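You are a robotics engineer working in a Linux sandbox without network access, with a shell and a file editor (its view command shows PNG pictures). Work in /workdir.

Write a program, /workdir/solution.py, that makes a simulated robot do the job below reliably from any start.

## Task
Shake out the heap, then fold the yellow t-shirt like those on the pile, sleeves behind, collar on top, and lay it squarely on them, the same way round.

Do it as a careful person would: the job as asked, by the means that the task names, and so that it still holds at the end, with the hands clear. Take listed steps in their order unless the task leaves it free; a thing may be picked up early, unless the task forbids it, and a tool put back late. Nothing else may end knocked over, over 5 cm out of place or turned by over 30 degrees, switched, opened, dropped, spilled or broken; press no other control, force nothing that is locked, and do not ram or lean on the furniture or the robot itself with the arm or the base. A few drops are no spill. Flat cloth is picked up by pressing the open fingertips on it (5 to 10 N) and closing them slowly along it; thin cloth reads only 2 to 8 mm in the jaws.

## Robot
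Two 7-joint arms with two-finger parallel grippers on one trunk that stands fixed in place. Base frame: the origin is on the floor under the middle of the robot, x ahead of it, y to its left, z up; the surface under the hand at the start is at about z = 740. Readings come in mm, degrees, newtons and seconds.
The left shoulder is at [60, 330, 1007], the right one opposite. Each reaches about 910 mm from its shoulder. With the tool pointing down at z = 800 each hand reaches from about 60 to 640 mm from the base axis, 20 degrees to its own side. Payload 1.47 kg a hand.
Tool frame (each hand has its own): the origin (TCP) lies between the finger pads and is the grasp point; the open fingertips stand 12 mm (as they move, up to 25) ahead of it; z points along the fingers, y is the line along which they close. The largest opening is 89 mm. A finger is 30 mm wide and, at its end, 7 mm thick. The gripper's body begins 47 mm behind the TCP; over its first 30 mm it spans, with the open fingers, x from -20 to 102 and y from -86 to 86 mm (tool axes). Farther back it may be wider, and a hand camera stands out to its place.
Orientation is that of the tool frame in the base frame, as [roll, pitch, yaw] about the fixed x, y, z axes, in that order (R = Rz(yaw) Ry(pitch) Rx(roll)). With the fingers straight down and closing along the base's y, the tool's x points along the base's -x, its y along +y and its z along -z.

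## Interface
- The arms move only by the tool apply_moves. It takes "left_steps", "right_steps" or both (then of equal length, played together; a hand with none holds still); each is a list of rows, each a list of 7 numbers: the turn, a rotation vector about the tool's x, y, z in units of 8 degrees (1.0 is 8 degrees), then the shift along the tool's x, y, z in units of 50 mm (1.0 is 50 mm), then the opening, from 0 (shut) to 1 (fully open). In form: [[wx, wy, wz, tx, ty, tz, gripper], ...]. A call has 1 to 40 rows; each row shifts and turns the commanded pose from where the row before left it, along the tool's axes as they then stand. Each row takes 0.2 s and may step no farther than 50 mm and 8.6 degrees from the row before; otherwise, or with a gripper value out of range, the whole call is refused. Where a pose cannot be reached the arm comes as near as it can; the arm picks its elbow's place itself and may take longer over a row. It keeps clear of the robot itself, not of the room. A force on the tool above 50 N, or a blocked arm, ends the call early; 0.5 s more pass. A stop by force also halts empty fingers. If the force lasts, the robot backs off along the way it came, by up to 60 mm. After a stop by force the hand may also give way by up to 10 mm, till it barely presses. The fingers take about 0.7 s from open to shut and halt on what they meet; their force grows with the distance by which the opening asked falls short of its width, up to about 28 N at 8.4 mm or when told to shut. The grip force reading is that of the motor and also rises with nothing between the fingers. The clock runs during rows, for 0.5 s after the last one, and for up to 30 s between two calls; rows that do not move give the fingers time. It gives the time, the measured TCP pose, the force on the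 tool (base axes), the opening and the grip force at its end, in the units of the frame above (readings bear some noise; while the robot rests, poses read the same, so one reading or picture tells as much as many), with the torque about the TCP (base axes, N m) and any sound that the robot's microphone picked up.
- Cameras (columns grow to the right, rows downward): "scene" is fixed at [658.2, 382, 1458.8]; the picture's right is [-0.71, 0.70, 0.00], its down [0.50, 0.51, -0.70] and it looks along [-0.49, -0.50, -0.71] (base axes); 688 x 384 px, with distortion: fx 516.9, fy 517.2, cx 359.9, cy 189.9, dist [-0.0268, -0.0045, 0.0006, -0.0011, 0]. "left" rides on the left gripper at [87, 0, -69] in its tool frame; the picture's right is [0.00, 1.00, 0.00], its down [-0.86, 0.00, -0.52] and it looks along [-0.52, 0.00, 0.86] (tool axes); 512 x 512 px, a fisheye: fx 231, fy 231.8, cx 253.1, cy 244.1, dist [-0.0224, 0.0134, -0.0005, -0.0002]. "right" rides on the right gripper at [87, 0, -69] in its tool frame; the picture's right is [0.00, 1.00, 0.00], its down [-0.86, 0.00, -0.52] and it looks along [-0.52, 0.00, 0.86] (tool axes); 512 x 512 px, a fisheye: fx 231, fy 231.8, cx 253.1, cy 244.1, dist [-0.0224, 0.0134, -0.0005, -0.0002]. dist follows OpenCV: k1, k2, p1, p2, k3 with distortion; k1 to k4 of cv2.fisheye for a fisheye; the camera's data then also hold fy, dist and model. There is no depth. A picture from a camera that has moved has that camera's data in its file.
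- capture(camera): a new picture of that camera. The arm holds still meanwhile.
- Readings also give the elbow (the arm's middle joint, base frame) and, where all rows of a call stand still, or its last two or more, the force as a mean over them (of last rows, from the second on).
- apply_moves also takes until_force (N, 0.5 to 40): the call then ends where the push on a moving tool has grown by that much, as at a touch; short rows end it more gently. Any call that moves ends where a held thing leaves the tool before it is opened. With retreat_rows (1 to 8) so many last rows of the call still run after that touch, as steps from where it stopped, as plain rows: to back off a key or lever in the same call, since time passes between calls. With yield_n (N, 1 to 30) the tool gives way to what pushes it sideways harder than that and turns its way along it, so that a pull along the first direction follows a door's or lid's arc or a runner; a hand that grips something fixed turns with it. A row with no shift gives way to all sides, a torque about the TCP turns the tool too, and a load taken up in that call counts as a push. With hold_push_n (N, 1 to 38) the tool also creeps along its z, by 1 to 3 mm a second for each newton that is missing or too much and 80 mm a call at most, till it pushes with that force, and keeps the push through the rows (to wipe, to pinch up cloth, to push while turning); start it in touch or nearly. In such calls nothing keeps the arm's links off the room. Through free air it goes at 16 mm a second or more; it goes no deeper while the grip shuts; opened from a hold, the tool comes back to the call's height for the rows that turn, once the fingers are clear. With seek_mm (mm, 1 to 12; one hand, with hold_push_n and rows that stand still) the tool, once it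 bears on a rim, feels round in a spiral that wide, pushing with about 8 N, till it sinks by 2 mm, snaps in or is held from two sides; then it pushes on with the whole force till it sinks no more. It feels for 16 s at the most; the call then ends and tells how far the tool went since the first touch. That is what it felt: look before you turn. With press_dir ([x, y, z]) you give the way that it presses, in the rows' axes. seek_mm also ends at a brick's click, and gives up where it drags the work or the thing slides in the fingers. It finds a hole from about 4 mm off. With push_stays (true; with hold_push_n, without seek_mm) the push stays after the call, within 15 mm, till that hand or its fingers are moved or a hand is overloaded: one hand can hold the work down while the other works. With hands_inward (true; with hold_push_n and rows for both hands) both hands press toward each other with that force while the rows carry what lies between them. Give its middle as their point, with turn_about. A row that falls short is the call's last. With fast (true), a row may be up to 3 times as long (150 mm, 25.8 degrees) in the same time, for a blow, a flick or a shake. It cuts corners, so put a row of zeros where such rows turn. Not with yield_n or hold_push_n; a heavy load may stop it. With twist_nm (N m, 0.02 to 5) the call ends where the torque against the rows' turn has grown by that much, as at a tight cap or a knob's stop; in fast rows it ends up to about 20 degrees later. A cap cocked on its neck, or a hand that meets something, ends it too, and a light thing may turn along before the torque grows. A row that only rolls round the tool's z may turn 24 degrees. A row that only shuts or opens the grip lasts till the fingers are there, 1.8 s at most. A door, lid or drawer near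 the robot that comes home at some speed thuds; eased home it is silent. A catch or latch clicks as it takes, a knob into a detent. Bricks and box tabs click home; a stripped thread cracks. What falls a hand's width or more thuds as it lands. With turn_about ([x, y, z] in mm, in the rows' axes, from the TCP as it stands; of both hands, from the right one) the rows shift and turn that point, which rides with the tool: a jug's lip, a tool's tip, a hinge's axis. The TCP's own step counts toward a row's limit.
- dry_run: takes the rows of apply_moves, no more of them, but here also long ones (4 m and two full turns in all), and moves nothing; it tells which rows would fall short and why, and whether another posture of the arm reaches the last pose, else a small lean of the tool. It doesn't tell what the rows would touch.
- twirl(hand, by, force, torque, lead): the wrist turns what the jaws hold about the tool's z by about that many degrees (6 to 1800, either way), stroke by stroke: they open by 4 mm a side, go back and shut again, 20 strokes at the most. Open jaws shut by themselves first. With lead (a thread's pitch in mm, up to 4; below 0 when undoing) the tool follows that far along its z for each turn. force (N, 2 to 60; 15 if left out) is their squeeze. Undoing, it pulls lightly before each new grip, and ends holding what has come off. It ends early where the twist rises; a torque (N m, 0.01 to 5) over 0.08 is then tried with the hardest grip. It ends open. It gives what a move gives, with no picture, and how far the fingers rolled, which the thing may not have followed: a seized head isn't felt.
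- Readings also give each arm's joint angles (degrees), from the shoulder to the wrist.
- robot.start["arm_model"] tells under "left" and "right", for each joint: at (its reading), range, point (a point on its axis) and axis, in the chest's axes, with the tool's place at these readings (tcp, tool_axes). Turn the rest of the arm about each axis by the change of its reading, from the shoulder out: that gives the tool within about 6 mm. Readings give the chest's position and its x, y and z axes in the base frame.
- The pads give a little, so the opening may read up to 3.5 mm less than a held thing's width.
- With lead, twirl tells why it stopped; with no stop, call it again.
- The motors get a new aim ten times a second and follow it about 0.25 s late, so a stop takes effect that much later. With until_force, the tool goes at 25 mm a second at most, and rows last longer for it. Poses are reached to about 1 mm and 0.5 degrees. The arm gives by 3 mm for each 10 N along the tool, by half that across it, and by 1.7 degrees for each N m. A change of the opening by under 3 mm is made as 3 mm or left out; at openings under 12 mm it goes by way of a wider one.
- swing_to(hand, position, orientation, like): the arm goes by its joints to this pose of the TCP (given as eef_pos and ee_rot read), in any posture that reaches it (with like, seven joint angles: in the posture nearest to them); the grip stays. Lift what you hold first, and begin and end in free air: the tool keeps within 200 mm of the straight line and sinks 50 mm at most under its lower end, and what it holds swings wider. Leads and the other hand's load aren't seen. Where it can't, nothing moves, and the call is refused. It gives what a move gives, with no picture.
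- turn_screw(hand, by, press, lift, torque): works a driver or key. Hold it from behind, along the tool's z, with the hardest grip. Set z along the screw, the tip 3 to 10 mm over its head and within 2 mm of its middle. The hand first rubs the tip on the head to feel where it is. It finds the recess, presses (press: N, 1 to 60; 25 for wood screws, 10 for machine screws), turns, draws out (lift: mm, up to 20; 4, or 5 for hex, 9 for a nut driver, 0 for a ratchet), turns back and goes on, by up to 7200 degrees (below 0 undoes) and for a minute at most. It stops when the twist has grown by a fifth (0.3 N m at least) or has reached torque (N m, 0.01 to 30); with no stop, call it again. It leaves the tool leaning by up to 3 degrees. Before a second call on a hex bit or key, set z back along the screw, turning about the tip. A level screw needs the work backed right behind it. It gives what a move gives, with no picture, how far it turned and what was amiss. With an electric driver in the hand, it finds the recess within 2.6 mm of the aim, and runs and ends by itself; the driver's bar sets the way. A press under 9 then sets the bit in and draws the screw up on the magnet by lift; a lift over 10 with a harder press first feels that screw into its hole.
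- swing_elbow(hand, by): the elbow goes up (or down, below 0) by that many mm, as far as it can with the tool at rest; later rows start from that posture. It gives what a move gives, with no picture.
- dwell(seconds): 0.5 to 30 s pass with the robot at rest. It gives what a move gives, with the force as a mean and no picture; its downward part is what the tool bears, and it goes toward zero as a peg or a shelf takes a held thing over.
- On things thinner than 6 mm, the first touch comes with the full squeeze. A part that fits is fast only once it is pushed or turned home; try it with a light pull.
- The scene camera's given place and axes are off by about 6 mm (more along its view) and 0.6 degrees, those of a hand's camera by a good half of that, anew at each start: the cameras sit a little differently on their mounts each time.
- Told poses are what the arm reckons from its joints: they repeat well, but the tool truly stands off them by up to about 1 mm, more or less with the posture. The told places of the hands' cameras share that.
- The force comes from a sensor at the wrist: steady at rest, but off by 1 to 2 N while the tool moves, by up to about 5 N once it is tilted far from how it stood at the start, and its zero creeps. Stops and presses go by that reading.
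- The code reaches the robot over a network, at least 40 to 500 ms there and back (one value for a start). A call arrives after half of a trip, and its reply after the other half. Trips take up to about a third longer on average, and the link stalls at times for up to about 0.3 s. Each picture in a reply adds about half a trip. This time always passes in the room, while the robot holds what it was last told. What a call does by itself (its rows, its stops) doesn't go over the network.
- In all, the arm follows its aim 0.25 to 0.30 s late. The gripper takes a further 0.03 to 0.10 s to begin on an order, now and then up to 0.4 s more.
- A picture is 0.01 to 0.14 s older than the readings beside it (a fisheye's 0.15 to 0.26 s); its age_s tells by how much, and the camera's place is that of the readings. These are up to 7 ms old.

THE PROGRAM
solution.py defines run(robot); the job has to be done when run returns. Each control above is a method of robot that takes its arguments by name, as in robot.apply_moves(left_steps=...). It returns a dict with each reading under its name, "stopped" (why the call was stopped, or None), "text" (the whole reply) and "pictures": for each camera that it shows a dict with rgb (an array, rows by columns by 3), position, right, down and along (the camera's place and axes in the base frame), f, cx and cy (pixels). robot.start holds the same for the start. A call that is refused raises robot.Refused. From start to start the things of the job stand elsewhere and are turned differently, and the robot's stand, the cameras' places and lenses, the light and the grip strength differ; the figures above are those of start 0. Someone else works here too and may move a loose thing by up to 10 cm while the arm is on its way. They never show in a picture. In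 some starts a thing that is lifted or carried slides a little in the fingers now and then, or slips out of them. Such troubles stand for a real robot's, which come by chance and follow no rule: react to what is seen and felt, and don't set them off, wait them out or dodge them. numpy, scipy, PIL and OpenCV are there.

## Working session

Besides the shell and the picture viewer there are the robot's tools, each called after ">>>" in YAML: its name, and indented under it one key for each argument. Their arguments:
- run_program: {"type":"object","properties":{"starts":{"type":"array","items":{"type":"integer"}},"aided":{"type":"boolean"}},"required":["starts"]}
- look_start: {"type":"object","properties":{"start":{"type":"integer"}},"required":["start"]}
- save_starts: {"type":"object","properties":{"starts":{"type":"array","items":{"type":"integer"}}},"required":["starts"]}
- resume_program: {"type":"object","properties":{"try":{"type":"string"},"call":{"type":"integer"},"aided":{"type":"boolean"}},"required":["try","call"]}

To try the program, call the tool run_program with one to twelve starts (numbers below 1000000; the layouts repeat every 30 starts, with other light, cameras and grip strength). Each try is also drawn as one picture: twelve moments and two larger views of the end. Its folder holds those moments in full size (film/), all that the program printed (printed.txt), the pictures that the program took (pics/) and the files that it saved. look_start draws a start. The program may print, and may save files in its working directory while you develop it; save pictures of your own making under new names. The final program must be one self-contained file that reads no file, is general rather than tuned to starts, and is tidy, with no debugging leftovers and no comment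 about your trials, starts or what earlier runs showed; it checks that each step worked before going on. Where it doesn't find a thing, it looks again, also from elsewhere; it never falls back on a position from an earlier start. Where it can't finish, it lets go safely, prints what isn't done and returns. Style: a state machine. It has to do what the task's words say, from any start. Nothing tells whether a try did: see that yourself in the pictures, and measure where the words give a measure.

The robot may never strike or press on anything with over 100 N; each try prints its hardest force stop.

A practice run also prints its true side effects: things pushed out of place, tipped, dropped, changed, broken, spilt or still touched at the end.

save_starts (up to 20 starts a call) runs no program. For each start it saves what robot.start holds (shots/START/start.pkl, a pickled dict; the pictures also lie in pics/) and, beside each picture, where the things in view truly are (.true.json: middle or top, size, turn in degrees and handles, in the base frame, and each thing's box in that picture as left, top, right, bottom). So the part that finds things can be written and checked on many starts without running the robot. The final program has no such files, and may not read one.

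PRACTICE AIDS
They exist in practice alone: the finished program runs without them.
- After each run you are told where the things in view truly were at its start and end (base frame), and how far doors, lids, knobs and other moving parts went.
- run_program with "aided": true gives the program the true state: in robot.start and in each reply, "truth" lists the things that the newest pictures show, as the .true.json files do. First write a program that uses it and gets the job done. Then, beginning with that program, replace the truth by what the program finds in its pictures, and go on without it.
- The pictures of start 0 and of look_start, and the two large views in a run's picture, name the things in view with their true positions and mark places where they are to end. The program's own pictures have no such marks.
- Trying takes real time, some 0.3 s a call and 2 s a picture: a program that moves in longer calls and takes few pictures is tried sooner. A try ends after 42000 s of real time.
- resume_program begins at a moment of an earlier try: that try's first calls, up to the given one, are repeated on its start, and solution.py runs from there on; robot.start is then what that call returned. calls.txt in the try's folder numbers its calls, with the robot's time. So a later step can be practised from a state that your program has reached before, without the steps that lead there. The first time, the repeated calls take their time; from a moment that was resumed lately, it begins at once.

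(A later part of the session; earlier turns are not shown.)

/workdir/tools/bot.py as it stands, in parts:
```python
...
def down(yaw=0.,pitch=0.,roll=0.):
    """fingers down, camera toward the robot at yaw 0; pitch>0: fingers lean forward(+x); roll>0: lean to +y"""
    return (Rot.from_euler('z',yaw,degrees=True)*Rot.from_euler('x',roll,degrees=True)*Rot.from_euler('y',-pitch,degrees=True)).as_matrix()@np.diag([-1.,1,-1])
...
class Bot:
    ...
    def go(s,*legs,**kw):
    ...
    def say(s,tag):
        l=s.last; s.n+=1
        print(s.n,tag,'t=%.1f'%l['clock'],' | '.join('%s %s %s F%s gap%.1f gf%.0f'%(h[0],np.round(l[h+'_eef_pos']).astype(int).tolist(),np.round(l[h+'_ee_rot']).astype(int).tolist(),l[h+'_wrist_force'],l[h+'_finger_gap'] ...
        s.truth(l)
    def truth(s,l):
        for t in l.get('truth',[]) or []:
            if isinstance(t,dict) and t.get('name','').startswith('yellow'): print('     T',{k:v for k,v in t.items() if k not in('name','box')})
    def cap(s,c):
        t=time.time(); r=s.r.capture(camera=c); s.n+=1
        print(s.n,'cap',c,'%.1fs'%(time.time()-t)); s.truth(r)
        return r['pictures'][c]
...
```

```bash
cd /workdir; ls -la runs/004_start0 runs/004_start0/*/; cat runs/004_start0/calls.txt; cut -c1-900 runs/004_start0/printed.txt | head -70
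```

```text
runs/004_start0:
total 940
drwxr-xr-x 4 agent agent   4096 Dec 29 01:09 .
drwxr-xr-x 4 agent agent   4096 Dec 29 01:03 ..
-rw-r--r-- 1 agent agent    305 Jan  1  1970 calls.txt
drwxr-xr-x 2 agent agent   4096 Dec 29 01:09 film
-rw-r--r-- 1 agent agent 918972 Jan  1  1970 film.png
drwxr-xr-x 2 agent agent   4096 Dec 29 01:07 pics
-rw-r--r-- 1 agent agent  15476 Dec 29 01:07 printed.txt
-rw-r--r-- 1 agent agent    753 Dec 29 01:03 solution.py

runs/004_start0/film/:
total 2620
drwxr-xr-x 2 agent agent   4096 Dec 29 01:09 .
drwxr-xr-x 4 agent agent   4096 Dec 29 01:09 ..
-rw-r--r-- 1 agent agent 222546 Jan  1  1970 00_0s.png
-rw-r--r-- 1 agent agent 222546 Jan  1  1970 01_0s.png
-rw-r--r-- 1 agent agent 216421 Jan  1  1970 02_5s.png
-rw-r--r-- 1 agent agent 216421 Jan  1  1970 03_5s.png
-rw-r--r-- 1 agent agent 216421 Jan  1  1970 04_5s.png
-rw-r--r-- 1 agent agent 210714 Jan  1  1970 05_11s.png
-rw-r--r-- 1 agent agent 210714 Jan  1  1970 06_11s.png
-rw-r--r-- 1 agent agent 226996 Jan  1  1970 07_14s.png
-rw-r--r-- 1 agent agent 226996 Jan  1  1970 08_14s.png
-rw-r--r-- 1 agent agent 226996 Jan  1  1970 09_14s.png
-rw-r--r-- 1 agent agent 227220 Jan  1  1970 10_16s.png
-rw-r--r-- 1 agent agent 227220 Jan  1  1970 11_16s.png

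runs/004_start0/pics/:
total 2148
drwxr-xr-x 2 agent agent   4096 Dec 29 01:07 .
drwxr-xr-x 4 agent agent   4096 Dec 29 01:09 ..
-rw-r--r-- 1 agent agent    273 Jan  1  1970 000_left.json
-rw-r--r-- 1 agent agent 374096 Jan  1  1970 000_left.png
-rw-r--r-- 1 agent agent    272 Jan  1  1970 000_right.json
-rw-r--r-- 1 agent agent 314158 Jan  1  1970 000_right.png
-rw-r--r-- 1 agent agent    275 Jan  1  1970 000_scene.json
-rw-r--r-- 1 agent agent 395379 Jan  1  1970 000_scene.png
-rw-r--r-- 1 agent agent    270 Jan  1  1970 011_left.json
-rw-r--r-- 1 agent agent 371630 Jan  1  1970 011_left.png
-rw-r--r-- 1 agent agent    275 Jan  1  1970 017_scene.json
-rw-r--r-- 1 agent agent 395923 Jan  1  1970 017_scene.png
-rw-r--r-- 1 agent agent    275 Jan  1  1970 019_right.json
-rw-r--r-- 1 agent agent 303943 Jan  1  1970 019_right.png
1 0.2 s dry_run
2 0.5 s dry_run
3 0.8 s dry_run
4 1.1 s dry_run
5 1.3 s dry_run
6 1.6 s dry_run
7 1.9 s dry_run
8 2.1 s dry_run
9 2.4 s dry_run
10 5.0 s apply_moves
11 5.2 s capture
12 7.2 s apply_moves
13 11.0 s apply_moves
14 13.9 s apply_moves
15 14.2 s capture
16 15.5 s apply_moves
17 15.7 s capture
/workdir/runs/004_start0 True
(650, 130, 760) {'stopped': None, 'text': 'every row is in reach', 'every row is in reach': '', 'truth': [{'name': 'yellow t-shirt', 'centre': [390.0, 58.0, 772.0], 'corners': [[291.0, 102.0, 742.0], [461.0, -41.0, 744.0], [491.0, 7.0, 744.0], [342.0, 175.0, 748.0]], 'top_z': 851.0, 'own_corners': [[469.0, 63.0, 741.0], [397.0, 54.0, 741.0], [341.0, 156.0, 741.0], [445.0, -19.0, 741.0]], 'lies_open': 0.21, 'neck': [306.0, 80.0, 745.0]}, {'name': 'folded green t-shirt', 'centre': [388.0, -350.0, 771.0], 'size': [189.0, 229.0, 21.0], 'yaw': -78.0, 'tilt': 0, 'foot_top_z': [761.0, 782.0]}, {'name': 'folded blue t-shirt', 'centre':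 [398.0, -338.0, 750.0], 'size': [189.0, 229.0, 21.0], 'yaw': -81.0, 'tilt': 0, 'foot_top_z': [738.0, 762.0]}, {'name': 'bamboo tray', 'centre': [373.0, 487.0, 751.0], 'size': [250.0, 300.0, 22.0], 'yaw': -90.0, 'tilt': 0, 'foot_top_z': [740.0, 762.0]}, {'name': 's
(700, 130, 760) {'stopped': None, 'text': 'every row is in reach', 'every row is in reach': '', 'truth': [{'name': 'yellow t-shirt', 'centre': [390.0, 58.0, 772.0], 'corners': [[291.0, 102.0, 742.0], [461.0, -41.0, 744.0], [491.0, 7.0, 744.0], [342.0, 175.0, 748.0]], 'top_z': 851.0, 'own_corners': [[469.0, 63.0, 741.0], [397.0, 54.0, 741.0], [341.0, 156.0, 741.0], [445.0, -19.0, 741.0]], 'lies_open': 0.21, 'neck': [306.0, 80.0, 745.0]}, {'name': 'folded green t-shirt', 'centre': [388.0, -350.0, 771.0], 'size': [189.0, 229.0, 21.0], 'yaw': -78.0, 'tilt': 0, 'foot_top_z': [761.0, 782.0]}, {'name': 'folded blue t-shirt', 'centre': [398.0, -338.0, 750.0], 'size': [189.0, 229.0, 21.0], 'yaw': -81.0, 'tilt': 0, 'foot_top_z': [738.0, 762.0]}, {'name': 'bamboo tray', 'centre': [373.0, 487.0, 751.0], 'size': [250.0, 300.0, 22.0], 'yaw': -90.0, 'tilt': 0, 'foot_top_z': [740.0, 762.0]}, {'name': 's
(750, 130, 760) {'stopped': None, 'text': 'every row is in reach', 'every row is in reach': '', 'truth': [{'name': 'yellow t-shirt', 'centre': [390.0, 58.0, 772.0], 'corners': [[291.0, 102.0, 742.0], [461.0, -41.0, 744.0], [491.0, 7.0, 744.0], [342.0, 175.0, 748.0]], 'top_z': 851.0, 'own_corners': [[469.0, 63.0, 741.0], [397.0, 54.0, 741.0], [341.0, 156.0, 741.0], [445.0, -19.0, 741.0]], 'lies_open': 0.21, 'neck': [306.0, 80.0, 745.0]}, {'name': 'folded green t-shirt', 'centre': [388.0, -350.0, 771.0], 'size': [189.0, 229.0, 21.0], 'yaw': -78.0, 'tilt': 0, 'foot_top_z': [761.0, 782.0]}, {'name': 'folded blue t-shirt', 'centre':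 [398.0, -338.0, 750.0], 'size': [189.0, 229.0, 21.0], 'yaw': -81.0, 'tilt': 0, 'foot_top_z': [738.0, 762.0]}, {'name': 'bamboo tray', 'centre': [373.0, 487.0, 751.0], 'size': [250.0, 300.0, 22.0], 'yaw': -90.0, 'tilt': 0, 'foot_top_z': [740.0, 762.0]}, {'name': 's
(700, -50, 760) {'stopped': None, 'text': 'left hand would fall short: row 1 (row 1: the arm is stretched; short by 24.0 mm and 0.0 degrees; no clear posture reaches the last pose from here; it does with the tool turned by [0.0, -30.0, 0.0] degrees about the base axes)', 'left hand would fall short': 'row 1 (row 1: the arm is stretched; short by 24.0 mm and 0.0 degrees; no clear posture reaches the last pose from here; it does with the tool turned by [0.0, -30.0, 0.0] degrees about the base axes)', 'truth': [{'name': 'yellow t-shirt', 'centre': [390.0, 58.0, 772.0], 'corners': [[291.0, 102.0, 742.0], [461.0, -41.0, 744.0], [491.0, 7.0, 744.0], [342.0, 175.0, 748.0]], 'top_z': 851.0, 'own_corners': [[469.0, 63.0, 741.0], [397.0, 54.0, 741.0], [341.0, 156.0, 741.0], [445.0, -19.0, 741.0]], 'lies_open': 0.21, 'neck': [306.0, 80.0, 745.0]}, {'name': 'folded green t-shirt', 'centre': [388.0, 
(600, -150, 760) {'stopped': None, 'text': 'every row is in reach', 'every row is in reach': '', 'truth': [{'name': 'yellow t-shirt', 'centre': [390.0, 58.0, 772.0], 'corners': [[291.0, 102.0, 742.0], [461.0, -41.0, 744.0], [491.0, 7.0, 744.0], [342.0, 175.0, 748.0]], 'top_z': 851.0, 'own_corners': [[469.0, 63.0, 741.0], [397.0, 54.0, 741.0], [341.0, 156.0, 741.0], [445.0, -19.0, 741.0]], 'lies_open': 0.21, 'neck': [306.0, 80.0, 745.0]}, {'name': 'folded green t-shirt', 'centre': [388.0, -350.0, 771.0], 'size': [189.0, 229.0, 21.0], 'yaw': -78.0, 'tilt': 0, 'foot_top_z': [761.0, 782.0]}, {'name': 'folded blue t-shirt', 'centre':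 [398.0, -338.0, 750.0], 'size': [189.0, 229.0, 21.0], 'yaw': -81.0, 'tilt': 0, 'foot_top_z': [738.0, 762.0]}, {'name': 'bamboo tray', 'centre': [373.0, 487.0, 751.0], 'size': [250.0, 300.0, 22.0], 'yaw': -90.0, 'tilt': 0, 'foot_top_z': [740.0, 762.0]}, {'name': '
(400, 130, 1300) {'stopped': None, 'text': 'every row is in reach', 'every row is in reach': '', 'truth': [{'name': 'yellow t-shirt', 'centre': [390.0, 58.0, 772.0], 'corners': [[291.0, 102.0, 742.0], [461.0, -41.0, 744.0], [491.0, 7.0, 744.0], [342.0, 175.0, 748.0]], 'top_z': 851.0, 'own_corners': [[469.0, 63.0, 741.0], [397.0, 54.0, 741.0], [341.0, 156.0, 741.0], [445.0, -19.0, 741.0]], 'lies_open': 0.21, 'neck': [306.0, 80.0, 745.0]}, {'name': 'folded green t-shirt', 'centre': [388.0, -350.0, 771.0], 'size': [189.0, 229.0, 21.0], 'yaw': -78.0, 'tilt': 0, 'foot_top_z': [761.0, 782.0]}, {'name': 'folded blue t-shirt', 'centre': [398.0, -338.0, 750.0], 'size': [189.0, 229.0, 21.0], 'yaw': -81.0, 'tilt': 0, 'foot_top_z': [738.0, 762.0]}, {'name': 'bamboo tray', 'centre': [373.0, 487.0, 751.0], 'size': [250.0, 300.0, 22.0], 'yaw': -90.0, 'tilt': 0, 'foot_top_z': [740.0, 762.0]}, {'name': '
(400, 130, 1400) {'stopped': None, 'text': 'left hand would fall short: row 1 (row 1: the arm is stretched; short by 71.0 mm and 0.0 degrees; no clear posture reaches the last pose from here)', 'left hand would fall short': 'row 1 (row 1: the arm is stretched; short by 71.0 mm and 0.0 degrees; no clear posture reaches the last pose from here)', 'truth': [{'name': 'yellow t-shirt', 'centre': [390.0, 58.0, 772.0], 'corners': [[291.0, 102.0, 742.0], [461.0, -41.0, 744.0], [491.0, 7.0, 744.0], [342.0, 175.0, 748.0]], 'top_z': 851.0, 'own_corners': [[469.0, 63.0, 741.0], [397.0, 54.0, 741.0], [341.0, 156.0, 741.0], [445.0, -19.0, 741.0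]], 'lies_open': 0.21, 'neck': [306.0, 80.0, 745.0]}, {'name': 'folded green t-shirt', 'centre': [388.0, -350.0, 771.0], 'size': [189.0, 229.0, 21.0], 'yaw': -78.0, 'tilt': 0, 'foot_top_z': [761.0, 782.0]}, {'name': 'folded blue t-shirt', 'centre': [398.0, -338.
(400, 130, 1500) {'stopped': None, 'text': 'left hand would fall short: row 1 (row 1: the arm is stretched; short by 167.0 mm and 0.0 degrees; no clear posture reaches the last pose from here)', 'left hand would fall short': 'row 1 (row 1: the arm is stretched; short by 167.0 mm and 0.0 degrees; no clear posture reaches the last pose from here)', 'truth': [{'name': 'yellow t-shirt', 'centre': [390.0, 58.0, 772.0], 'corners': [[291.0, 102.0, 742.0], [461.0, -41.0, 744.0], [491.0, 7.0, 744.0], [342.0, 175.0, 748.0]], 'top_z': 851.0, 'own_corners': [[469.0, 63.0, 741.0], [397.0, 54.0, 741.0], [341.0, 156.0, 741.0], [445.0, -19.0, 741.0]], 'lies_open': 0.21, 'neck': [306.0, 80.0, 745.0]}, {'name': 'folded green t-shirt', 'centre': [388.0, -350.0, 771.0], 'size': [189.0, 229.0, 21.0], 'yaw': -78.0, 'tilt': 0, 'foot_top_z': [761.0, 782.0]}, {'name': 'folded blue t-shirt', 'centre': [398.0, -33
(200, 100, 760) {'stopped': None, 'text': 'every row is in reach', 'every row is in reach': '', 'truth': [{'name': 'yellow t-shirt', 'centre': [390.0, 58.0, 772.0], 'corners': [[291.0, 102.0, 742.0], [461.0, -41.0, 744.0], [491.0, 7.0, 744.0], [342.0, 175.0, 748.0]], 'top_z': 851.0, 'own_corners': [[469.0, 63.0, 741.0], [397.0, 54.0, 741.0], [341.0, 156.0, 741.0], [445.0, -19.0, 741.0]], 'lies_open': 0.21, 'neck': [306.0, 80.0, 745.0]}, {'name': 'folded green t-shirt', 'centre': [388.0, -350.0, 771.0], 'size': [189.0, 229.0, 21.0], 'yaw': -78.0, 'tilt': 0, 'foot_top_z': [761.0, 782.0]}, {'name': 'folded blue t-shirt', 'centre': [398.0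, -338.0, 750.0], 'size': [189.0, 229.0, 21.0], 'yaw': -81.0, 'tilt': 0, 'foot_top_z': [738.0, 762.0]}, {'name': 'bamboo tray', 'centre': [373.0, 487.0, 751.0], 'size': [250.0, 300.0, 22.0], 'yaw': -90.0, 'tilt': 0, 'foot_top_z': [740.0, 762.0]}, {'name': 's
10 go6 6.5s t=5.0 l [391, 130, 1003] [180, 0, -180] F[0.0, -0.1, 0.0] gap88.8 gf0 | r [392, -239, 1065] [180, 0, -180] F[-0.2, 0.3, -0.2] gap88.8 gf0 stopped in row 6 (right hand): the arm was blocked (forearm on something outside); the commanded pose is now the measured one
     T {'centre': [390.0, 58.0, 772.0], 'corners': [[291.0, 102.0, 742.0], [461.0, -41.0, 744.0], [491.0, 7.0, 744.0], [342.0, 175.0, 748.0]], 'top_z': 851.0, 'own_corners': [[469.0, 63.0, 741.0], [397.0, 54.0, 741.0], [341.0, 156.0, 741.0], [445.0, -19.0, 741.0]], 'lies_open': 0.21, 'neck': [306.0, 80.0, 745.0]}
clock: 5.0
left_eef_pos: [390.9, 130.2, 1003.0]
left_ee_rot: [179.8, -0.3, -179.8]
left_wrist_force: [0.0, -0.1, 0.0]
left_wrist_torque: [0.0, -0.01, 0.0]
left_finger_gap: 88.8
left_grip_force: 0.1
left_joint angles: [39.4, -17.1, -7.4, 128.3, -2.3, 69.1, -146.6]
left_elbow: [35.9, 358.1, 1301.8]
right_eef_pos: [391.6, -239.2, 1065.3]
right_ee_rot: [180.0, 0.0, -179.9]
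right_wrist_force: [-0.2, 0.3, -0.2]
right_wrist_torque: [-0.05, -0.02, 0.0]
right_finger_gap: 88.8
right_grip_force: 0.0
right_joint angles: [48.8, -29.9, -25.6, 125.6, -12.6, 82.1, -152.1]
right_elbow: [7.9, -424.1, 1285.1]
left joints allow a turn about the tool's z of: [30.0, -360.0]
right joints allow a turn about the tool's z of: [360.0, -90.0]
the right forearm leant on something, up to 28 N
chest position: [0.1, -0.0, 1007.0]
chest axes: [[1.0, 0.0, 0.0], [0.0, 1.0, 0.0], [0.0, 0.0, 1.0]]
stops so far: 1
stopped in row 6 (right hand): the arm was blocked (forearm on something outside); the commanded pose is now the measured one dict_keys(['stopped', 'text', 'clock', 'left_eef_pos', 'left_ee_rot', 'left_wrist_force', 'left_wrist_torque', 'left_finger_gap', 'left_grip_force', 'left_joint angles', 'left_elbow', 'right_eef_pos', 'right_ee_rot', 'right_wrist_force', 'right_wrist_torque', 'right_finger_gap', 'right_grip_force', 'right_joint angles', 'right_elbow', "left joints allow a turn about the tool's z of", "right joints allow a turn about the tool's z of", 'the right forearm leant on something, up to 28 N', 'chest position', 'chest axes', 'stops so far', 'stopped in row 6 (right hand)', 'truth', 'pictures'])
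11 cap left 1.8s
     T {'centre': [390.0, 58.0, 772.0], 'corners': [[291.0, 102.0, 742.0], [461.0, -41.0, 744.0], [491.0, 7.0, 744.0], [342.0, 175.0, 748.0]], 'top_z': 851.0, 'own_corners': [[469.0, 63.0, 741.0], [397.0, 54.0, 741.0], [341.0, 156.0, 741.0], [445.0, -19.0, 741.0]], 'lies_open': 0.21, 'neck': [306.0, 80.0, 745.0]}
12 go5 14.9s t=7.2 l [392, 68, 790] [180, 0, -180] F[0.0, -0.3, 0.7] gap88.8 gf0 | r [392, -239, 1065] [180, 0, -180] F[0.0, 0.1, 0.3] gap88.8 gf0 
     T {'centre': [391.0, 52.0, 764.0], 'corners': [[290.0, 102.0, 742.0], [461.0, -41.0, 744.0], [492.0, 8.0, 743.0], [340.0, 174.0, 751.0]], 'top_z': 813.0, 'own_corners': [[469.0, 62.0, 741.0], [397.0, 54.0, 741.0], [340.0, 156.0, 741.0], [445.0, -19.0, 741.0]], 'lies_open': 0.2, 'neck': [305.0, 81.0, 745.0]}
13 go6 103.2s t=11.0 l [393, 68, 790] [-180, 0, -180] F[-0.1, -0.1, 0.8] gap11.7 gf27 | r [392, -239, 1065] [180, 0, -180] F[-0.1, 0.1, 0.2] gap88.8 gf0 
     T {'centre': [392.0, 56.0, 763.0], 'corners': [[289.0, 78.0, 742.0], [461.0, -42.0, 743.0], [494.0, 65.0, 753.0], [343.0, 166.0, 748.0]], 'top_z': 818.0, 'own_corners': [[476.0, 63.0, 742.0], [408.0, 73.0, 742.0], [348.0, 154.0, 741.0], [445.0, -19.0, 741.0]], 'lies_open': 0.19, 'neck': [302.0, 83.0, 745.0]}
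14 go11 79.6s t=13.9 l [394, 64, 1279] [180, 0, -180] F[0.1, 0.3, -0.7] gap11.7 gf27 | r [392, -239, 1065] [180, 0, -180] F[-0.1, 0.0, -0.1] gap88.8 gf0 
     T {'centre': [394.0, 61.0, 1219.0], 'corners': [[305.0, 43.0, 1216.0], [500.0, 54.0, 1124.0], [467.0, 122.0, 1189.0], [314.0, 131.0, 1183.0]], 'top_z': 1307.0, 'own_corners': [[469.0, 100.0, 1158.0], [422.0, 76.0, 1200.0], [324.0, 124.0, 1176.0], [453.0, 43.0, 1051.0]], 'lies_open': 0.13, 'neck': [302.0, 72.0, 1185.0]}
15 cap scene 9.1s
     T {'centre': [394.0, 62.0, 1219.0], 'corners': [[304.0, 43.0, 1216.0], [503.0, 51.0, 1125.0], [468.0, 122.0, 1190.0], [314.0, 131.0, 1184.0]], 'top_z': 1307.0, 'own_corners': [[470.0, 100.0, 1158.0], [423.0, 76.0, 1200.0], [324.0, 124.0, 1176.0], [455.0, 46.0, 1052.0]], 'lies_open': 0.13, 'neck': [302.0, 72.0, 1186.0]}
16 go13 32.7s t=15.5 l [394, 65, 1279] [180, 0, -180] F[-0.2, 0.1, -0.4] gap11.7 gf27 | r [392, -241, 1063] [179, 2, -177] F[0.1, 0.1, 0.4] gap88.8 gf0 stopped in row 2 (right hand): the arm was blocked (forearm on something outside); the commanded pose is now the measured one
     T {'centre': [394.0, 62.0, 1219.0], 'corners': [[304.0, 43.0, 1216.0], [502.0, 55.0, 1125.0], [469.0, 122.0, 1190.0], [314.0, 131.0, 1183.0]], 'top_z': 1307.0, 'own_corners': [[470.0, 100.0, 1158.0], [423.0, 76.0, 1200.0], [324.0, 125.0, 1176.0], [456.0, 45.0, 1052.0]], 'lies_open': 0.13, 'neck': [303.0, 72.0, 1185.0]}
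17 cap right 7.0s
     T {'centre': [394.0, 62.0, 1219.0], 'corners': [[304.0, 44.0, 1215.0], [499.0, 52.0, 1118.0], [469.0, 122.0, 1190.0], [314.0, 131.0, 1183.0]], 'top_z': 1307.0, 'own_corners': [[470.0, 100.0, 1158.0], [423.0, 76.0, 1200.0], [324.0, 125.0, 1176.0], [456.0, 45.0, 1052.0]], 'lies_open': 0.13, 'neck': [302.0, 73.0, 1185.0]}
```

View /workdir/runs/004_start0/film.png

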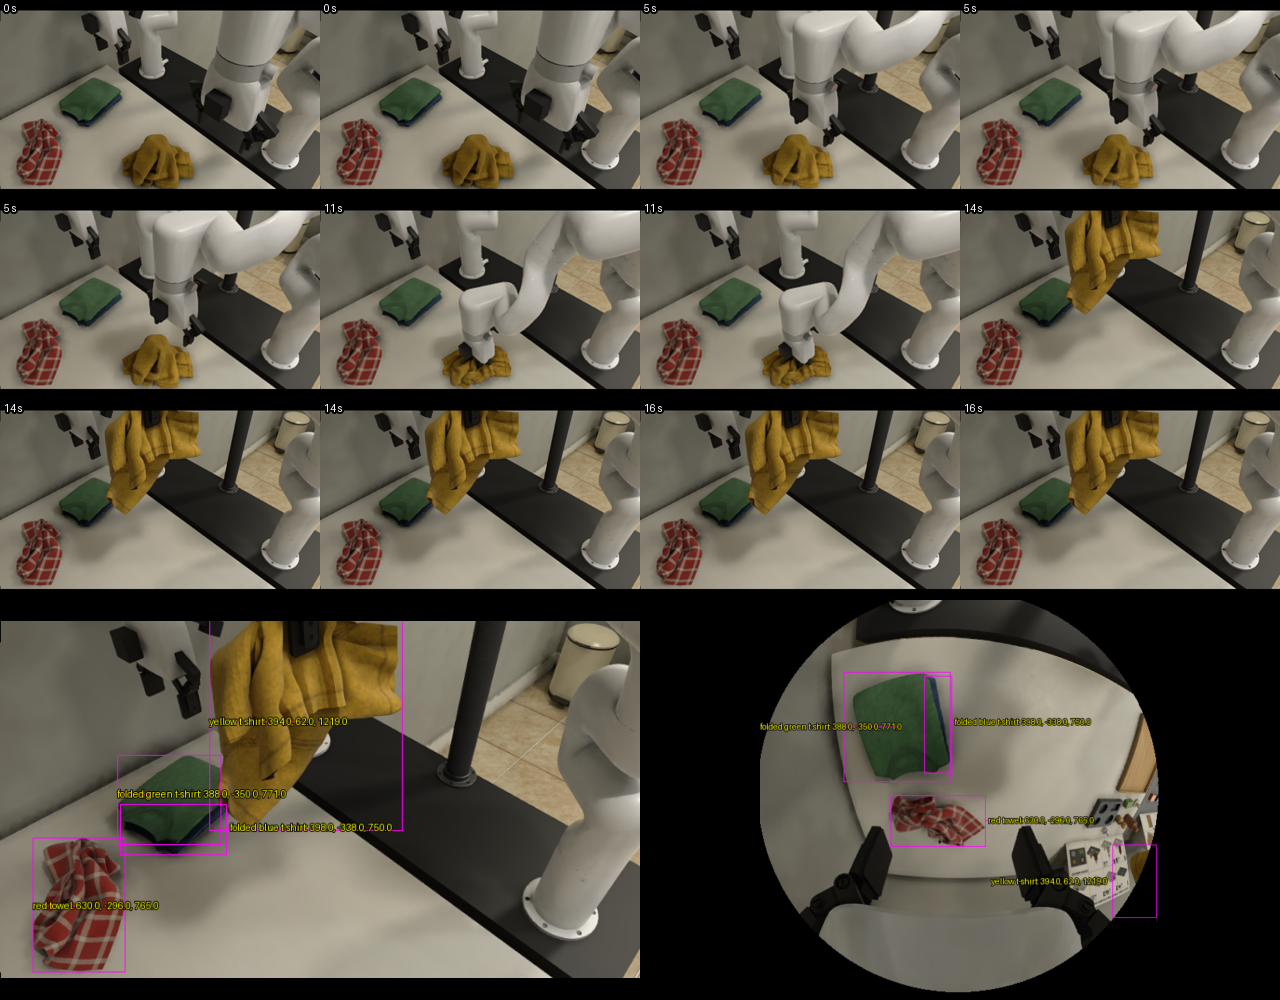

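View /workdir/tmp/a.png

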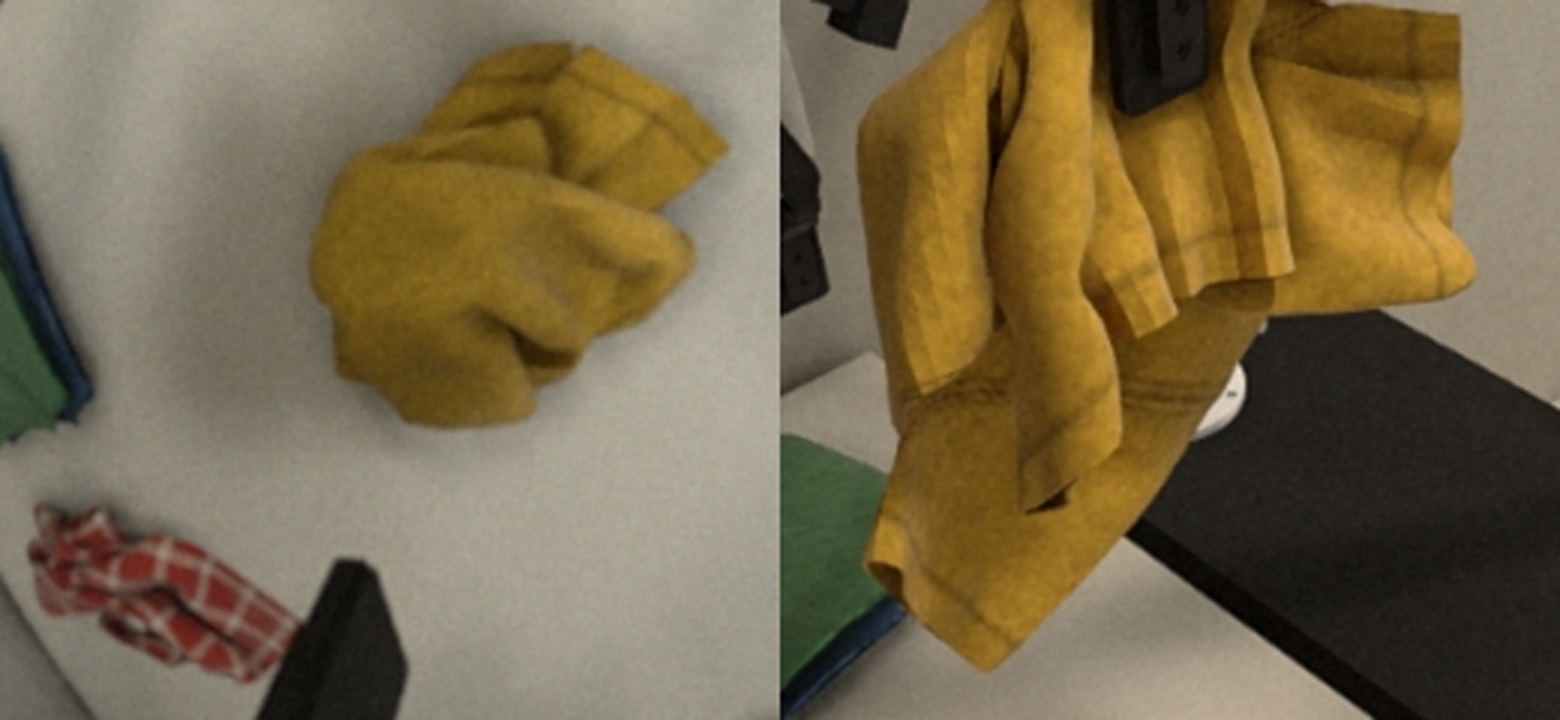

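```bash
cd /workdir; python3 - <<'E'
import re
s=open('tools/bot.py').read()
s=s.replace("""print('     T',{k:v for k,v in t.items() if k not in('name','box')})""","""
                s.T=t; print('     T',np.array(t['own_corners']+[t['neck']]).astype(int).tolist(),t['lies_open'])""")
s=s.replace("""' | '.join('%s %s %s F%s gap%.1f gf%.0f'%(h[0],np.round(l[h+'_eef_pos']).astype(int).tolist(),np.round(l[h+'_ee_rot']).astype(int).tolist(),l[h+'_wrist_force'],l[h+'_finger_gap'],l[h+'_grip_force']) for h in H),l['stopped'] or '',flush=True)""",
"""' | '.join('%s %s %s F%s gap%.1f'%(h[0],l[h+'_eef_pos'],np.round(l[h+'_ee_rot']).astype(int).tolist(),l[h+'_wrist_force'],l[h+'_finger_gap']) for h in H),'E',l['right_elbow'],l['stopped'] or '',flush=True)""")
open('tools/bot.py','w').write(s)
E
cat > solution.py <<'E'
import sys, os, time
sys.path.insert(0,'/workdir/tools')
from bot import *
S=int(os.getcwd().split('start')[-1])
def run(robot):
    print('wall',time.time())
    b=Bot(robot); b.truth(robot.start)
    for i in range(1):
        b.last=robot.swing_elbow(hand='right',by=30); b.say('elbow'); print(b.last['right_joint angles'], b.last['text'].split('chest axes')[1])
    oc=np.array(b.T['own_corners']); c=np.array(b.T['centre'])
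    k={0:3,1:2,2:2}[S]
    p=oc[k]; d=(c-p)[:2]; d/=np.linalg.norm(d)
    q=p[:2]+d*22
    yaw=(np.degrees(np.arctan2(d[1],d[0]))+90)%180
    if yaw>160: yaw-=180
    op={0:.45,1:.35,2:.55}[S]
    b.go(dict(left=((*q,900),down(yaw),op),right=((400,-200,1100),down(-0)),v=100,w=20),dict(left=((*q,775),),v=60),fast=True)
    print(b.last['right_joint angles'])
    b.go(dict(left=((*q,750),),v=5),until_force=4)
    b.go(dict(left=(None,None,0),n=6,slow=True),dict(left=(),n=1),hold_push_n=7)
    print(b.last['text'].split('chest axes')[1])
    b.go(dict(left=((*q,1000),),v=60),dict(left=((450,130,1290),),right=((400,-190,950),down(-20,0,55)),v=80,w=20),fast=True)
    print(b.last['right_joint angles'])
    b.cap('right'); b.cap('scene')
    if S!=0:
        b.go(dict(left=((450,130,1170),),v=150),dict(left=(),n=1),dict(left=((450,130,1290),),v=150),dict(left=(),n=1),dict(left=((450,130,1170),),v=150),dict(left=(),n=1),dict(left=((450,130,1290),),v=150),fast=True)
        b.cap('right')
    b.go(dict(left=((620,130,1250),),right=((400,-130,1100),down(0)),v=80,w=20),dict(left=((260,130,800),),v=70),dict(left=(None,None,.6),n=2),dict(left=((300,300,1100),),v=120),fast=True)
    b.cap('right')
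    print('wall',time.time())
E
```

```text
(no output)
```

>>> run_program:
  starts: [0,1,2]
  aided: true

```text
start 0: the program ran to its end; ended at 14 s after 9 calls; force stops 0; side effects: kid tee is still touched; picture: runs/005_start0/film.png
truly, at the start (base frame, mm): yellow t-shirt middle [390.0, 58.0, 772.0], its own corners (two of the hem, then the upper outer ends) [[469.0, 63.0, 741.0], [397.0, 54.0, 741.0], [341.0, 156.0, 741.0], [445.0, -19.0, 741.0]], the middle of its top edge [306.0, 80.0, 745.0], 21% lying open; folded green t-shirt middle [388.0, -350.0, 771.0], turned -78.0 degrees; folded blue t-shirt middle [398.0, -338.0, 750.0], turned -81.0 degrees; bamboo tray middle [373.0, 487.0, 751.0], turned -90.0 degrees; stone caddy middle [624.0, 357.0, 751.0], turned -90.0 degrees
truly, at the end (base frame, mm): yellow t-shirt middle [561.0, 91.0, 982.0], its own corners (two of the hem, then the upper outer ends) [[594.0, 69.0, 904.0], [523.0, 140.0, 758.0], [556.0, 44.0, 805.0], [585.0, 83.0, 1102.0]], the middle of its top edge [496.0, 65.0, 1008.0], 12% lying open; folded green t-shirt middle [388.0, -350.0, 771.0], turned -78.0 degrees; folded blue t-shirt middle [398.0, -338.0, 750.0], turned -81.0 degrees; red towel middle [630.0, -296.0, 765.0], its own corners [[577.0, -316.0, 744.0], [630.0, -410.0, 743.0], [625.0, -278.0, 816.0], [676.0, -128.0, 741.0]], 20% lying open
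1] [-180, 0, 180] F[0.0, 0.0, 0.0] gap88.8 | r [372.5, -120.6, 1096.4] [180, 0, -180] F[0.0, 0.0, -0.1] gap88.8 E [46.1, -391.0, 1298.1] 
     T [[469, 63, 741], [397, 54, 741], [341, 156, 741], [445, -19, 741], [306, 80, 745]] 0.21
[59.7, -21.2, -20.7, 115.2, -7.4, 84.7, -139.1] : [[1.0, 0.0, 0.0], [0.0, 1.0, 0.0], [0.0, 0.0, 1.0]]
2 go7 18.9s t=3.2 l [432.9, -2.0, 777.2] [-180, 0, -144] F[-0.6, -0.2, 2.8] gap39.9 | r [399.8, -200.0, 1099.8] [180, 0, -180] F[0.0, 0.3, 0.1] gap88.8 E [32.9, -410.8, 1291.9] 
     T [[469, 63, 741], [394, 67, 741], [340, 156, 741], [445, -19, 741], [304, 81, 745]] 0.2
[55.5, -25.1, -26.5, 116.4, -10.9, 86.4, -148.2]
3 go6 29.4s t=4.5 l [433.2, -3.0, 776.4] [-180, 0, -144] F[-0.3, -0.1, 3.4] gap39.9 | r [399.8, -200.1, 1099.8] [180, 0, -180] F[0.1, 0.1, 0.2] gap88.8 E [32.9, -410.8, 1291.9] stopped in row 3 (left hand): the force on the tool changed by as much as was asked; the commanded pose now lies on the row's line, as far along as the tool got
     T [[469, 63, 741], [394, 67, 741], [340, 156, 741], [445, -20, 741], [304, 81, 745]] 0.21
4 go7 87.7s t=8.1 l [433.7, -3.4, 773.7] [-179, 0, -144] F[0.6, -0.6, 5.9] gap3.6 | r [399.8, -200.1, 1099.8] [180, 0, -180] F[0.0, 0.2, 0.2] gap88.8 E [32.9, -410.8, 1291.9] 
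     T [[470, 63, 741], [396, 67, 741], [339, 156, 741], [447, -28, 741], [304, 76, 746]] 0.21
: [[1.0, 0.0, 0.0001], [0.0, 1.0, 0.0], [-0.0001, 0.0, 1.0]]
5 go8 48.5s t=10.1 l [437.6, 23.6, 1056.5] [-178, 0, -144] F[-0.9, 0.1, 1.6] gap3.6 | r [399.9, -196.9, 1071.9] [171, 1, 176] F[-0.4, 0.8, 0.5] gap88.8 E [16.0, -434.0, 1282.1] stopped in row 7 (right hand): the arm was blocked (forearm on something outside); the commanded pose is now the measured one
     T [[458, -25, 774], [407, 56, 742], [483, -87, 741], [467, -6, 979], [359, 1, 870]] 0.18
[54.1, -30.7, -29.3, 126.0, -7.2, 75.7, -147.6]
6 cap right 8.8s
     T [[470, -14, 762], [407, 55, 742], [482, -90, 741], [446, 8, 957], [367, -3, 861]] 0.19
7 cap scene 8.8s
     T [[470, -15, 763], [407, 55, 742], [482, -90, 741], [448, 6, 959], [365, -2, 861]] 0.18
8 go18 41.0s t=13.2 l [573.9, 99.8, 1193.4] [-179, 0, -145] F[-0.1, 0.1, -0.6] gap3.6 | r [400.8, -131.2, 1099.8] [180, 0, 180] F[0.4, -0.1, 0.3] gap88.8 E [55.0, -376.9, 1301.1] 
     T [[610, 66, 906], [571, 168, 759], [574, 60, 805], [586, 83, 1102], [505, 85, 1003]] 0.14
9 cap right 6.6s
     T [[597, 64, 905], [523, 145, 758], [553, 41, 806], [585, 83, 1102], [498, 70, 1007]] 0.13
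wall 1798506934.526176

start 1: the program ran to its end; ended at 18 s after 11 calls; force stops 0; side effects: kid tee is still touched; picture: runs/005_start1/film.png
truly, at the start (base frame, mm): yellow t-shirt middle [396.0, 76.0, 772.0], its own corners (two of the hem, then the upper outer ends) [[317.0, 72.0, 741.0], [389.0, 80.0, 741.0], [445.0, -22.0, 741.0], [341.0, 153.0, 741.0]], the middle of its top edge [480.0, 54.0, 745.0], 21% lying open; folded green t-shirt middle [393.0, -307.0, 771.0], turned -96.0 degrees; folded blue t-shirt middle [403.0, -310.0, 750.0], turned -99.0 degrees; stone caddy middle [624.0, 357.0, 751.0], turned -90.0 degrees; bamboo tray middle [373.0, 487.0, 751.0], turned -90.0 degrees; red towel middle [630.0, -296.0, 765.0], its own corners [[577.0, -316.0, 744.0], [630.0, -410.0, 743.0], [625.0, -278.0, 816.0], [676.0, -128.0, 741.0]], 20% lying open; green soap bar middle [578.0, 497.0, 754.0], turned -82.0 degrees; wooden pot brush middle [663.0, 492.0, 774.0], turned -90.0 degrees; steel pourer middle [728.0, 437.0, 761.0], turned -90.0 degrees; sink stopper middle [583.0, 587.0, 757.0], turned -90.0 degrees; amber soap bottle middle [668.0, 577.0, 787.0], turned -90.0 degrees
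truly, at the end (base frame, mm): yellow t-shirt middle [502.0, 139.0, 1027.0], its own corners (two of the hem, then the upper outer ends) [[470.0, 164.0, 815.0], [474.0, 110.0, 973.0], [481.0, 98.0, 1249.0], [552.0, 151.0, 830.0]], the middle of its top edge [453.0, 133.0, 1032.0], 9% lying open; folded green t-shirt middle [393.0, -307.0, 771.0], turned -96.0 degrees; folded blue t-shirt middle [403.0, -310.0, 750.0], turned -99.0 degrees; red towel middle [630.0, -296.0, 765.0], its own corners [[577.0, -316.0, 744.0], [630.0, -410.0, 743.0], [625.0, -278.0, 816.0], [676.0, -128.0, 741.0]], 20% lying open
gap30.8 | r [399.9, -200.3, 1099.2] [-180, 0, -180] F[0.4, 0.0, -0.1] gap88.8 E [5.1, -355.1, 1297.9] 
     T [[317, 72, 741], [389, 80, 741], [443, -21, 741], [341, 153, 741], [481, 53, 745]] 0.2
[22.9, -21.8, -1.6, 116.8, -0.6, 85.1, -158.5]
3 go6 31.5s t=4.5 l [436.2, -2.5, 769.8] [180, 0, -154] F[-0.7, -0.1, 2.5] gap30.8 | r [399.7, -200.3, 1099.2] [-180, 0, -180] F[0.2, 0.1, -0.1] gap88.8 E [5.1, -355.1, 1297.9] stopped in row 4 (left hand): the force on the tool changed by as much as was asked; the commanded pose now lies on the row's line, as far along as the tool got
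     T [[317, 72, 741], [389, 78, 741], [443, -22, 741], [341, 153, 741], [482, 52, 745]] 0.2
4 go7 77.2s t=7.9 l [435.8, -2.0, 769.1] [180, 0, -153] F[-0.5, 0.8, 6.2] gap2.4 | r [399.7, -200.3, 1099.2] [-180, 0, -180] F[0.3, 0.1, -0.1] gap88.8 E [5.1, -355.1, 1297.9] 
     T [[317, 71, 741], [394, 70, 741], [448, -24, 745], [341, 153, 741], [487, 49, 744]] 0.2
: [[1.0, 0.0, 0.0001], [0.0, 1.0, 0.0], [-0.0001, 0.0, 1.0]]
5 go8 48.0s t=10.3 l [445.7, 96.8, 1213.3] [-180, 0, -154] F[-1.3, -0.2, 0.7] gap2.4 | r [402.8, -194.2, 988.9] [140, 2, 165] F[-0.7, 0.2, 0.4] gap88.8 E [-41.9, -427.8, 1269.0] stopped in row 8 (right hand): the arm was blocked (forearm on something outside); the commanded pose is now the measured one
     T [[438, 144, 747], [472, 87, 903], [455, 71, 1183], [524, 196, 771], [434, 63, 965]] 0.11
[34.1, -37.0, -27.6, 153.5, 28.0, 44.7, -174.3]
6 cap right 4.9s
     T [[357, 95, 759], [419, 55, 908], [451, 68, 1180], [469, 118, 753], [409, 78, 966]] 0.1
7 cap scene 5.6s
     T [[404, 125, 751], [416, 75, 908], [441, 64, 1177], [484, 67, 757], [414, 102, 966]] 0.08
8 go7 61.4s t=15.2 l [450.9, 130.8, 1290.0] [-179, 0, -153] F[-0.4, -0.3, -0.7] gap2.4 | r [402.9, -194.2, 988.4] [140, 2, 165] F[-0.5, 0.1, 0.2] gap88.8 E [-41.9, -427.8, 1269.0] 
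     T [[431, 169, 824], [435, 114, 982], [450, 98, 1256], [511, 150, 836], [419, 139, 1041]] 0.09
9 cap right 4.3s
     T [[432, 167, 824], [436, 114, 982], [451, 99, 1256], [513, 150, 836], [420, 140, 1041]] 0.09
10 go17 31.3s t=17.5 l [479.6, 130.0, 1280.8] [-179, 0, -154] F[-0.3, -0.1, -0.9] gap2.4 | r [401.8, -174.6, 1026.3] [153, 2, 170] F[-0.7, 0.0, -0.2] gap88.8 E [-25.9, -412.1, 1280.1] 
     T [[460, 167, 816], [462, 115, 973], [478, 98, 1246], [540, 144, 827], [448, 141, 1033]] 0.09
11 cap right 4.6s
     T [[472, 163, 816], [473, 111, 973], [480, 98, 1249], [553, 147, 830], [454, 136, 1033]] 0.09
wall 1798506965.0966053

start 2: the program ran to its end; ended at 14 s after 11 calls; force stops 0; side effects: kid tee is still touched; picture: runs/005_start2/film.png
truly, at the start (base frame, mm): yellow t-shirt middle [390.0, 58.0, 772.0], its own corners (two of the hem, then the upper outer ends) [[469.0, 62.0, 741.0], [397.0, 54.0, 741.0], [341.0, 156.0, 741.0], [445.0, -19.0, 741.0]], the middle of its top edge [306.0, 80.0, 745.0], 21% lying open; red towel middle [629.0, -296.0, 765.0], its own corners [[577.0, -316.0, 744.0], [630.0, -410.0, 743.0], [625.0, -278.0, 816.0], [676.0, -129.0, 741.0]], 20% lying open; folded green t-shirt middle [371.0, -393.0, 771.0], turned -84.0 degrees; folded blue t-shirt middle [383.0, -385.0, 750.0], turned -87.0 degrees; stone caddy middle [625.0, 357.0, 751.0], turned -90.0 degrees; bamboo tray middle [373.0, 487.0, 751.0], turned -90.0 degrees
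truly, at the end (base frame, mm): yellow t-shirt middle [470.0, 113.0, 1035.0], its own corners (two of the hem, then the upper outer ends) [[485.0, 112.0, 829.0], [439.0, 149.0, 981.0], [487.0, 130.0, 1246.0], [406.0, 102.0, 835.0]], the middle of its top edge [514.0, 151.0, 1035.0], 10% lying open; folded green t-shirt middle [371.0, -393.0, 771.0], turned -84.0 degrees; folded blue t-shirt middle [383.0, -385.0, 750.0], turned -87.0 degrees; red towel middle [629.0, -296.0, 765.0], its own corners [[577.0, -316.0, 744.0], [630.0, -410.0, 743.0], [625.0, -278.0, 816.0], [676.0, -129.0, 741.0]], 20% lying open
 r [399.8, -200.3, 1099.5] [180, 0, 180] F[-0.2, 0.0, 0.0] gap89.0 E [34.0, -412.9, 1292.1] 
     T [[469, 62, 741], [397, 55, 741], [343, 155, 744], [445, -19, 741], [304, 83, 744]] 0.21
[56.7, -25.5, -27.4, 116.5, -11.4, 86.3, -147.7]
3 go6 28.1s t=3.9 l [351.9, 136.2, 770.8] [-180, 0, -153] F[-0.8, 0.3, 3.8] gap49.3 | r [399.8, -200.2, 1099.6] [180, 0, 180] F[-0.1, 0.1, 0.0] gap89.0 E [34.0, -412.9, 1292.1] stopped in row 3 (left hand): the force on the tool changed by as much as was asked; the commanded pose now lies on the row's line, as far along as the tool got
     T [[469, 62, 741], [397, 56, 741], [343, 155, 745], [445, -19, 741], [304, 83, 745]] 0.21
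4 go7 72.7s t=6.7 l [352.5, 135.3, 770.5] [-180, 0, -153] F[0.4, -0.3, 5.9] gap6.4 | r [399.8, -200.2, 1099.5] [180, 0, 180] F[-0.3, -0.2, 0.2] gap89.0 E [34.0, -412.9, 1292.1] 
     T [[469, 63, 741], [392, 65, 741], [352, 139, 741], [445, -19, 741], [298, 88, 744]] 0.2
: [[1.0, 0.0, 0.0001], [0.0, 1.0, 0.0], [-0.0001, 0.0, 1.0]]
5 go8 49.2s t=8.8 l [371.4, 135.0, 1055.7] [-179, 0, -153] F[0.5, 1.6, 1.9] gap6.1 | r [400.1, -195.4, 1070.9] [171, 1, 177] F[-0.5, 0.3, 0.0] gap89.0 E [18.9, -436.0, 1282.0] stopped in row 7 (right hand): the arm was blocked (forearm on something outside); the commanded pose is now the measured one
     T [[464, 106, 742], [318, 127, 760], [372, 138, 1024], [371, 20, 741], [352, 181, 817]] 0.17
[55.4, -30.7, -29.8, 125.8, -8.2, 76.0, -147.0]
6 cap right 3.1s
     T [[464, 106, 742], [316, 123, 757], [370, 138, 1020], [371, 20, 741], [353, 177, 808]] 0.18
7 cap scene 3.6s
     T [[464, 106, 742], [317, 124, 757], [371, 137, 1021], [371, 20, 741], [365, 171, 808]] 0.17
8 go7 60.3s t=12.4 l [449.2, 128.2, 1286.1] [-179, 0, -153] F[-0.4, 0.1, -0.7] gap6.1 | r [399.9, -195.3, 1070.5] [172, 1, 177] F[0.1, 0.0, -0.1] gap89.0 E [18.9, -436.0, 1282.0] 
     T [[456, 107, 838], [411, 151, 989], [451, 131, 1255], [376, 107, 843], [485, 148, 1044]] 0.1
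9 cap right 2.7s
     T [[455, 108, 838], [412, 150, 989], [450, 131, 1254], [376, 105, 843], [485, 146, 1044]] 0.11
10 go17 23.5s t=13.8 l [486.0, 128.0, 1277.7] [-179, 1, -153] F[-0.1, 0.1, -0.8] gap6.1 | r [400.4, -173.8, 1080.0] [174, 1, 178] F[-0.2, -0.3, -0.1] gap89.0 E [31.2, -420.0, 1288.8] 
     T [[518, 106, 832], [460, 150, 979], [488, 130, 1246], [438, 105, 831], [529, 150, 1038]] 0.1
11 cap right 3.1s
     T [[505, 109, 831], [451, 150, 980], [487, 130, 1246], [425, 104, 833], [522, 150, 1037]] 0.1
wall 1798506946.730185
```

```bash
cd /workdir; grep wall runs/005_*/printed.txt; for s in 0 1 2; do head -8 runs/005_start$s/printed.txt | cut -c1-260; done; python3 - <<'E'
import cv2, numpy as np, glob
rows=[]
for s in range(3):
    fs=sorted(glob.glob(f'runs/005_start{s}/pics/*.png'))[3:]
    ims=[cv2.imread(f) for f in fs]; ims=[cv2.resize(i,(int(i.shape[1]*400/i.shape[0]),400)) for i in ims]
    r=np.hstack(ims); r=np.pad(r,((0,0),(0,2000-r.shape[1]),(0,0))); rows.append(r)
cv2.imwrite('tmp/a.png',np.vstack(rows))
E
```

```text
runs/005_start0/printed.txt:wall 1798506682.830776
runs/005_start0/printed.txt:wall 1798506934.526176
runs/005_start1/printed.txt:wall 1798506682.4277797
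runs/005_start1/printed.txt:wall 1798506965.0966053
runs/005_start2/printed.txt:wall 1798506684.0128746
runs/005_start2/printed.txt:wall 1798506946.730185
wall 1798506682.830776
     T [[469, 63, 741], [397, 54, 741], [341, 156, 741], [445, -19, 741], [306, 80, 745]] 0.21
1 elbow t=1.0 l [386.0, 254.9, 1105.1] [-180, 0, 180] F[0.0, 0.0, 0.0] gap88.8 | r [372.5, -120.6, 1096.4] [180, 0, -180] F[0.0, 0.0, -0.1] gap88.8 E [46.1, -391.0, 1298.1] 
     T [[469, 63, 741], [397, 54, 741], [341, 156, 741], [445, -19, 741], [306, 80, 745]] 0.21
[59.7, -21.2, -20.7, 115.2, -7.4, 84.7, -139.1] : [[1.0, 0.0, 0.0], [0.0, 1.0, 0.0], [0.0, 0.0, 1.0]]
2 go7 18.9s t=3.2 l [432.9, -2.0, 777.2] [-180, 0, -144] F[-0.6, -0.2, 2.8] gap39.9 | r [399.8, -200.0, 1099.8] [180, 0, -180] F[0.0, 0.3, 0.1] gap88.8 E [32.9, -410.8, 1291.9] 
     T [[469, 63, 741], [394, 67, 741], [340, 156, 741], [445, -19, 741], [304, 81, 745]] 0.2
[55.5, -25.1, -26.5, 116.4, -10.9, 86.4, -148.2]
wall 1798506682.4277797
     T [[317, 72, 741], [389, 80, 741], [445, -22, 741], [341, 153, 741], [480, 54, 745]] 0.21
1 elbow t=1.0 l [437.4, 306.1, 1042.5] [180, 0, 180] F[0.0, 0.0, 0.0] gap88.8 | r [453.1, -95.2, 1013.1] [-180, 0, -180] F[-0.1, 0.1, 0.0] gap88.8 E [87.9, -312.0, 1303.0] 
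     T [[317, 72, 741], [389, 80, 741], [445, -22, 741], [341, 153, 741], [480, 54, 745]] 0.21
[26.5, -3.7, 4.2, 113.5, 0.3, 70.2, -149.4] : [[1.0, 0.0, 0.0], [0.0, 1.0, 0.0], [0.0, 0.0, 1.0]]
2 go7 12.1s t=3.1 l [434.6, -2.5, 775.6] [180, 0, -154] F[-0.9, 0.1, 0.1] gap30.8 | r [399.9, -200.3, 1099.2] [-180, 0, -180] F[0.4, 0.0, -0.1] gap88.8 E [5.1, -355.1, 1297.9] 
     T [[317, 72, 741], [389, 80, 741], [443, -21, 741], [341, 153, 741], [481, 53, 745]] 0.2
[22.9, -21.8, -1.6, 116.8, -0.6, 85.1, -158.5]
wall 1798506684.0128746
     T [[469, 62, 741], [397, 54, 741], [341, 156, 741], [445, -19, 741], [306, 80, 745]] 0.21
1 elbow t=0.9 l [414.3, 206.3, 1073.1] [-180, 0, -180] F[0.1, 0.0, 0.1] gap89.0 | r [441.7, -135.9, 1030.4] [180, 0, -180] F[0.0, -0.1, 0.0] gap89.0 E [76.1, -355.0, 1303.2] 
     T [[469, 62, 741], [397, 54, 741], [341, 156, 741], [445, -19, 741], [306, 80, 745]] 0.21
[59.8, -11.3, -30.2, 116.8, -5.7, 73.1, -148.3] : [[1.0, 0.0, 0.0], [0.0, 1.0, 0.0], [0.0, 0.0, 1.0]]
2 go5 14.7s t=2.6 l [351.8, 136.1, 775.7] [180, 0, -153] F[0.0, 0.2, 0.9] gap48.6 | r [399.8, -200.3, 1099.5] [180, 0, 180] F[-0.2, 0.0, 0.0] gap89.0 E [34.0, -412.9, 1292.1] 
     T [[469, 62, 741], [397, 55, 741], [343, 155, 744], [445, -19, 741], [304, 83, 744]] 0.21
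[56.7, -25.5, -27.4, 116.5, -11.4, 86.3, -147.7]
```

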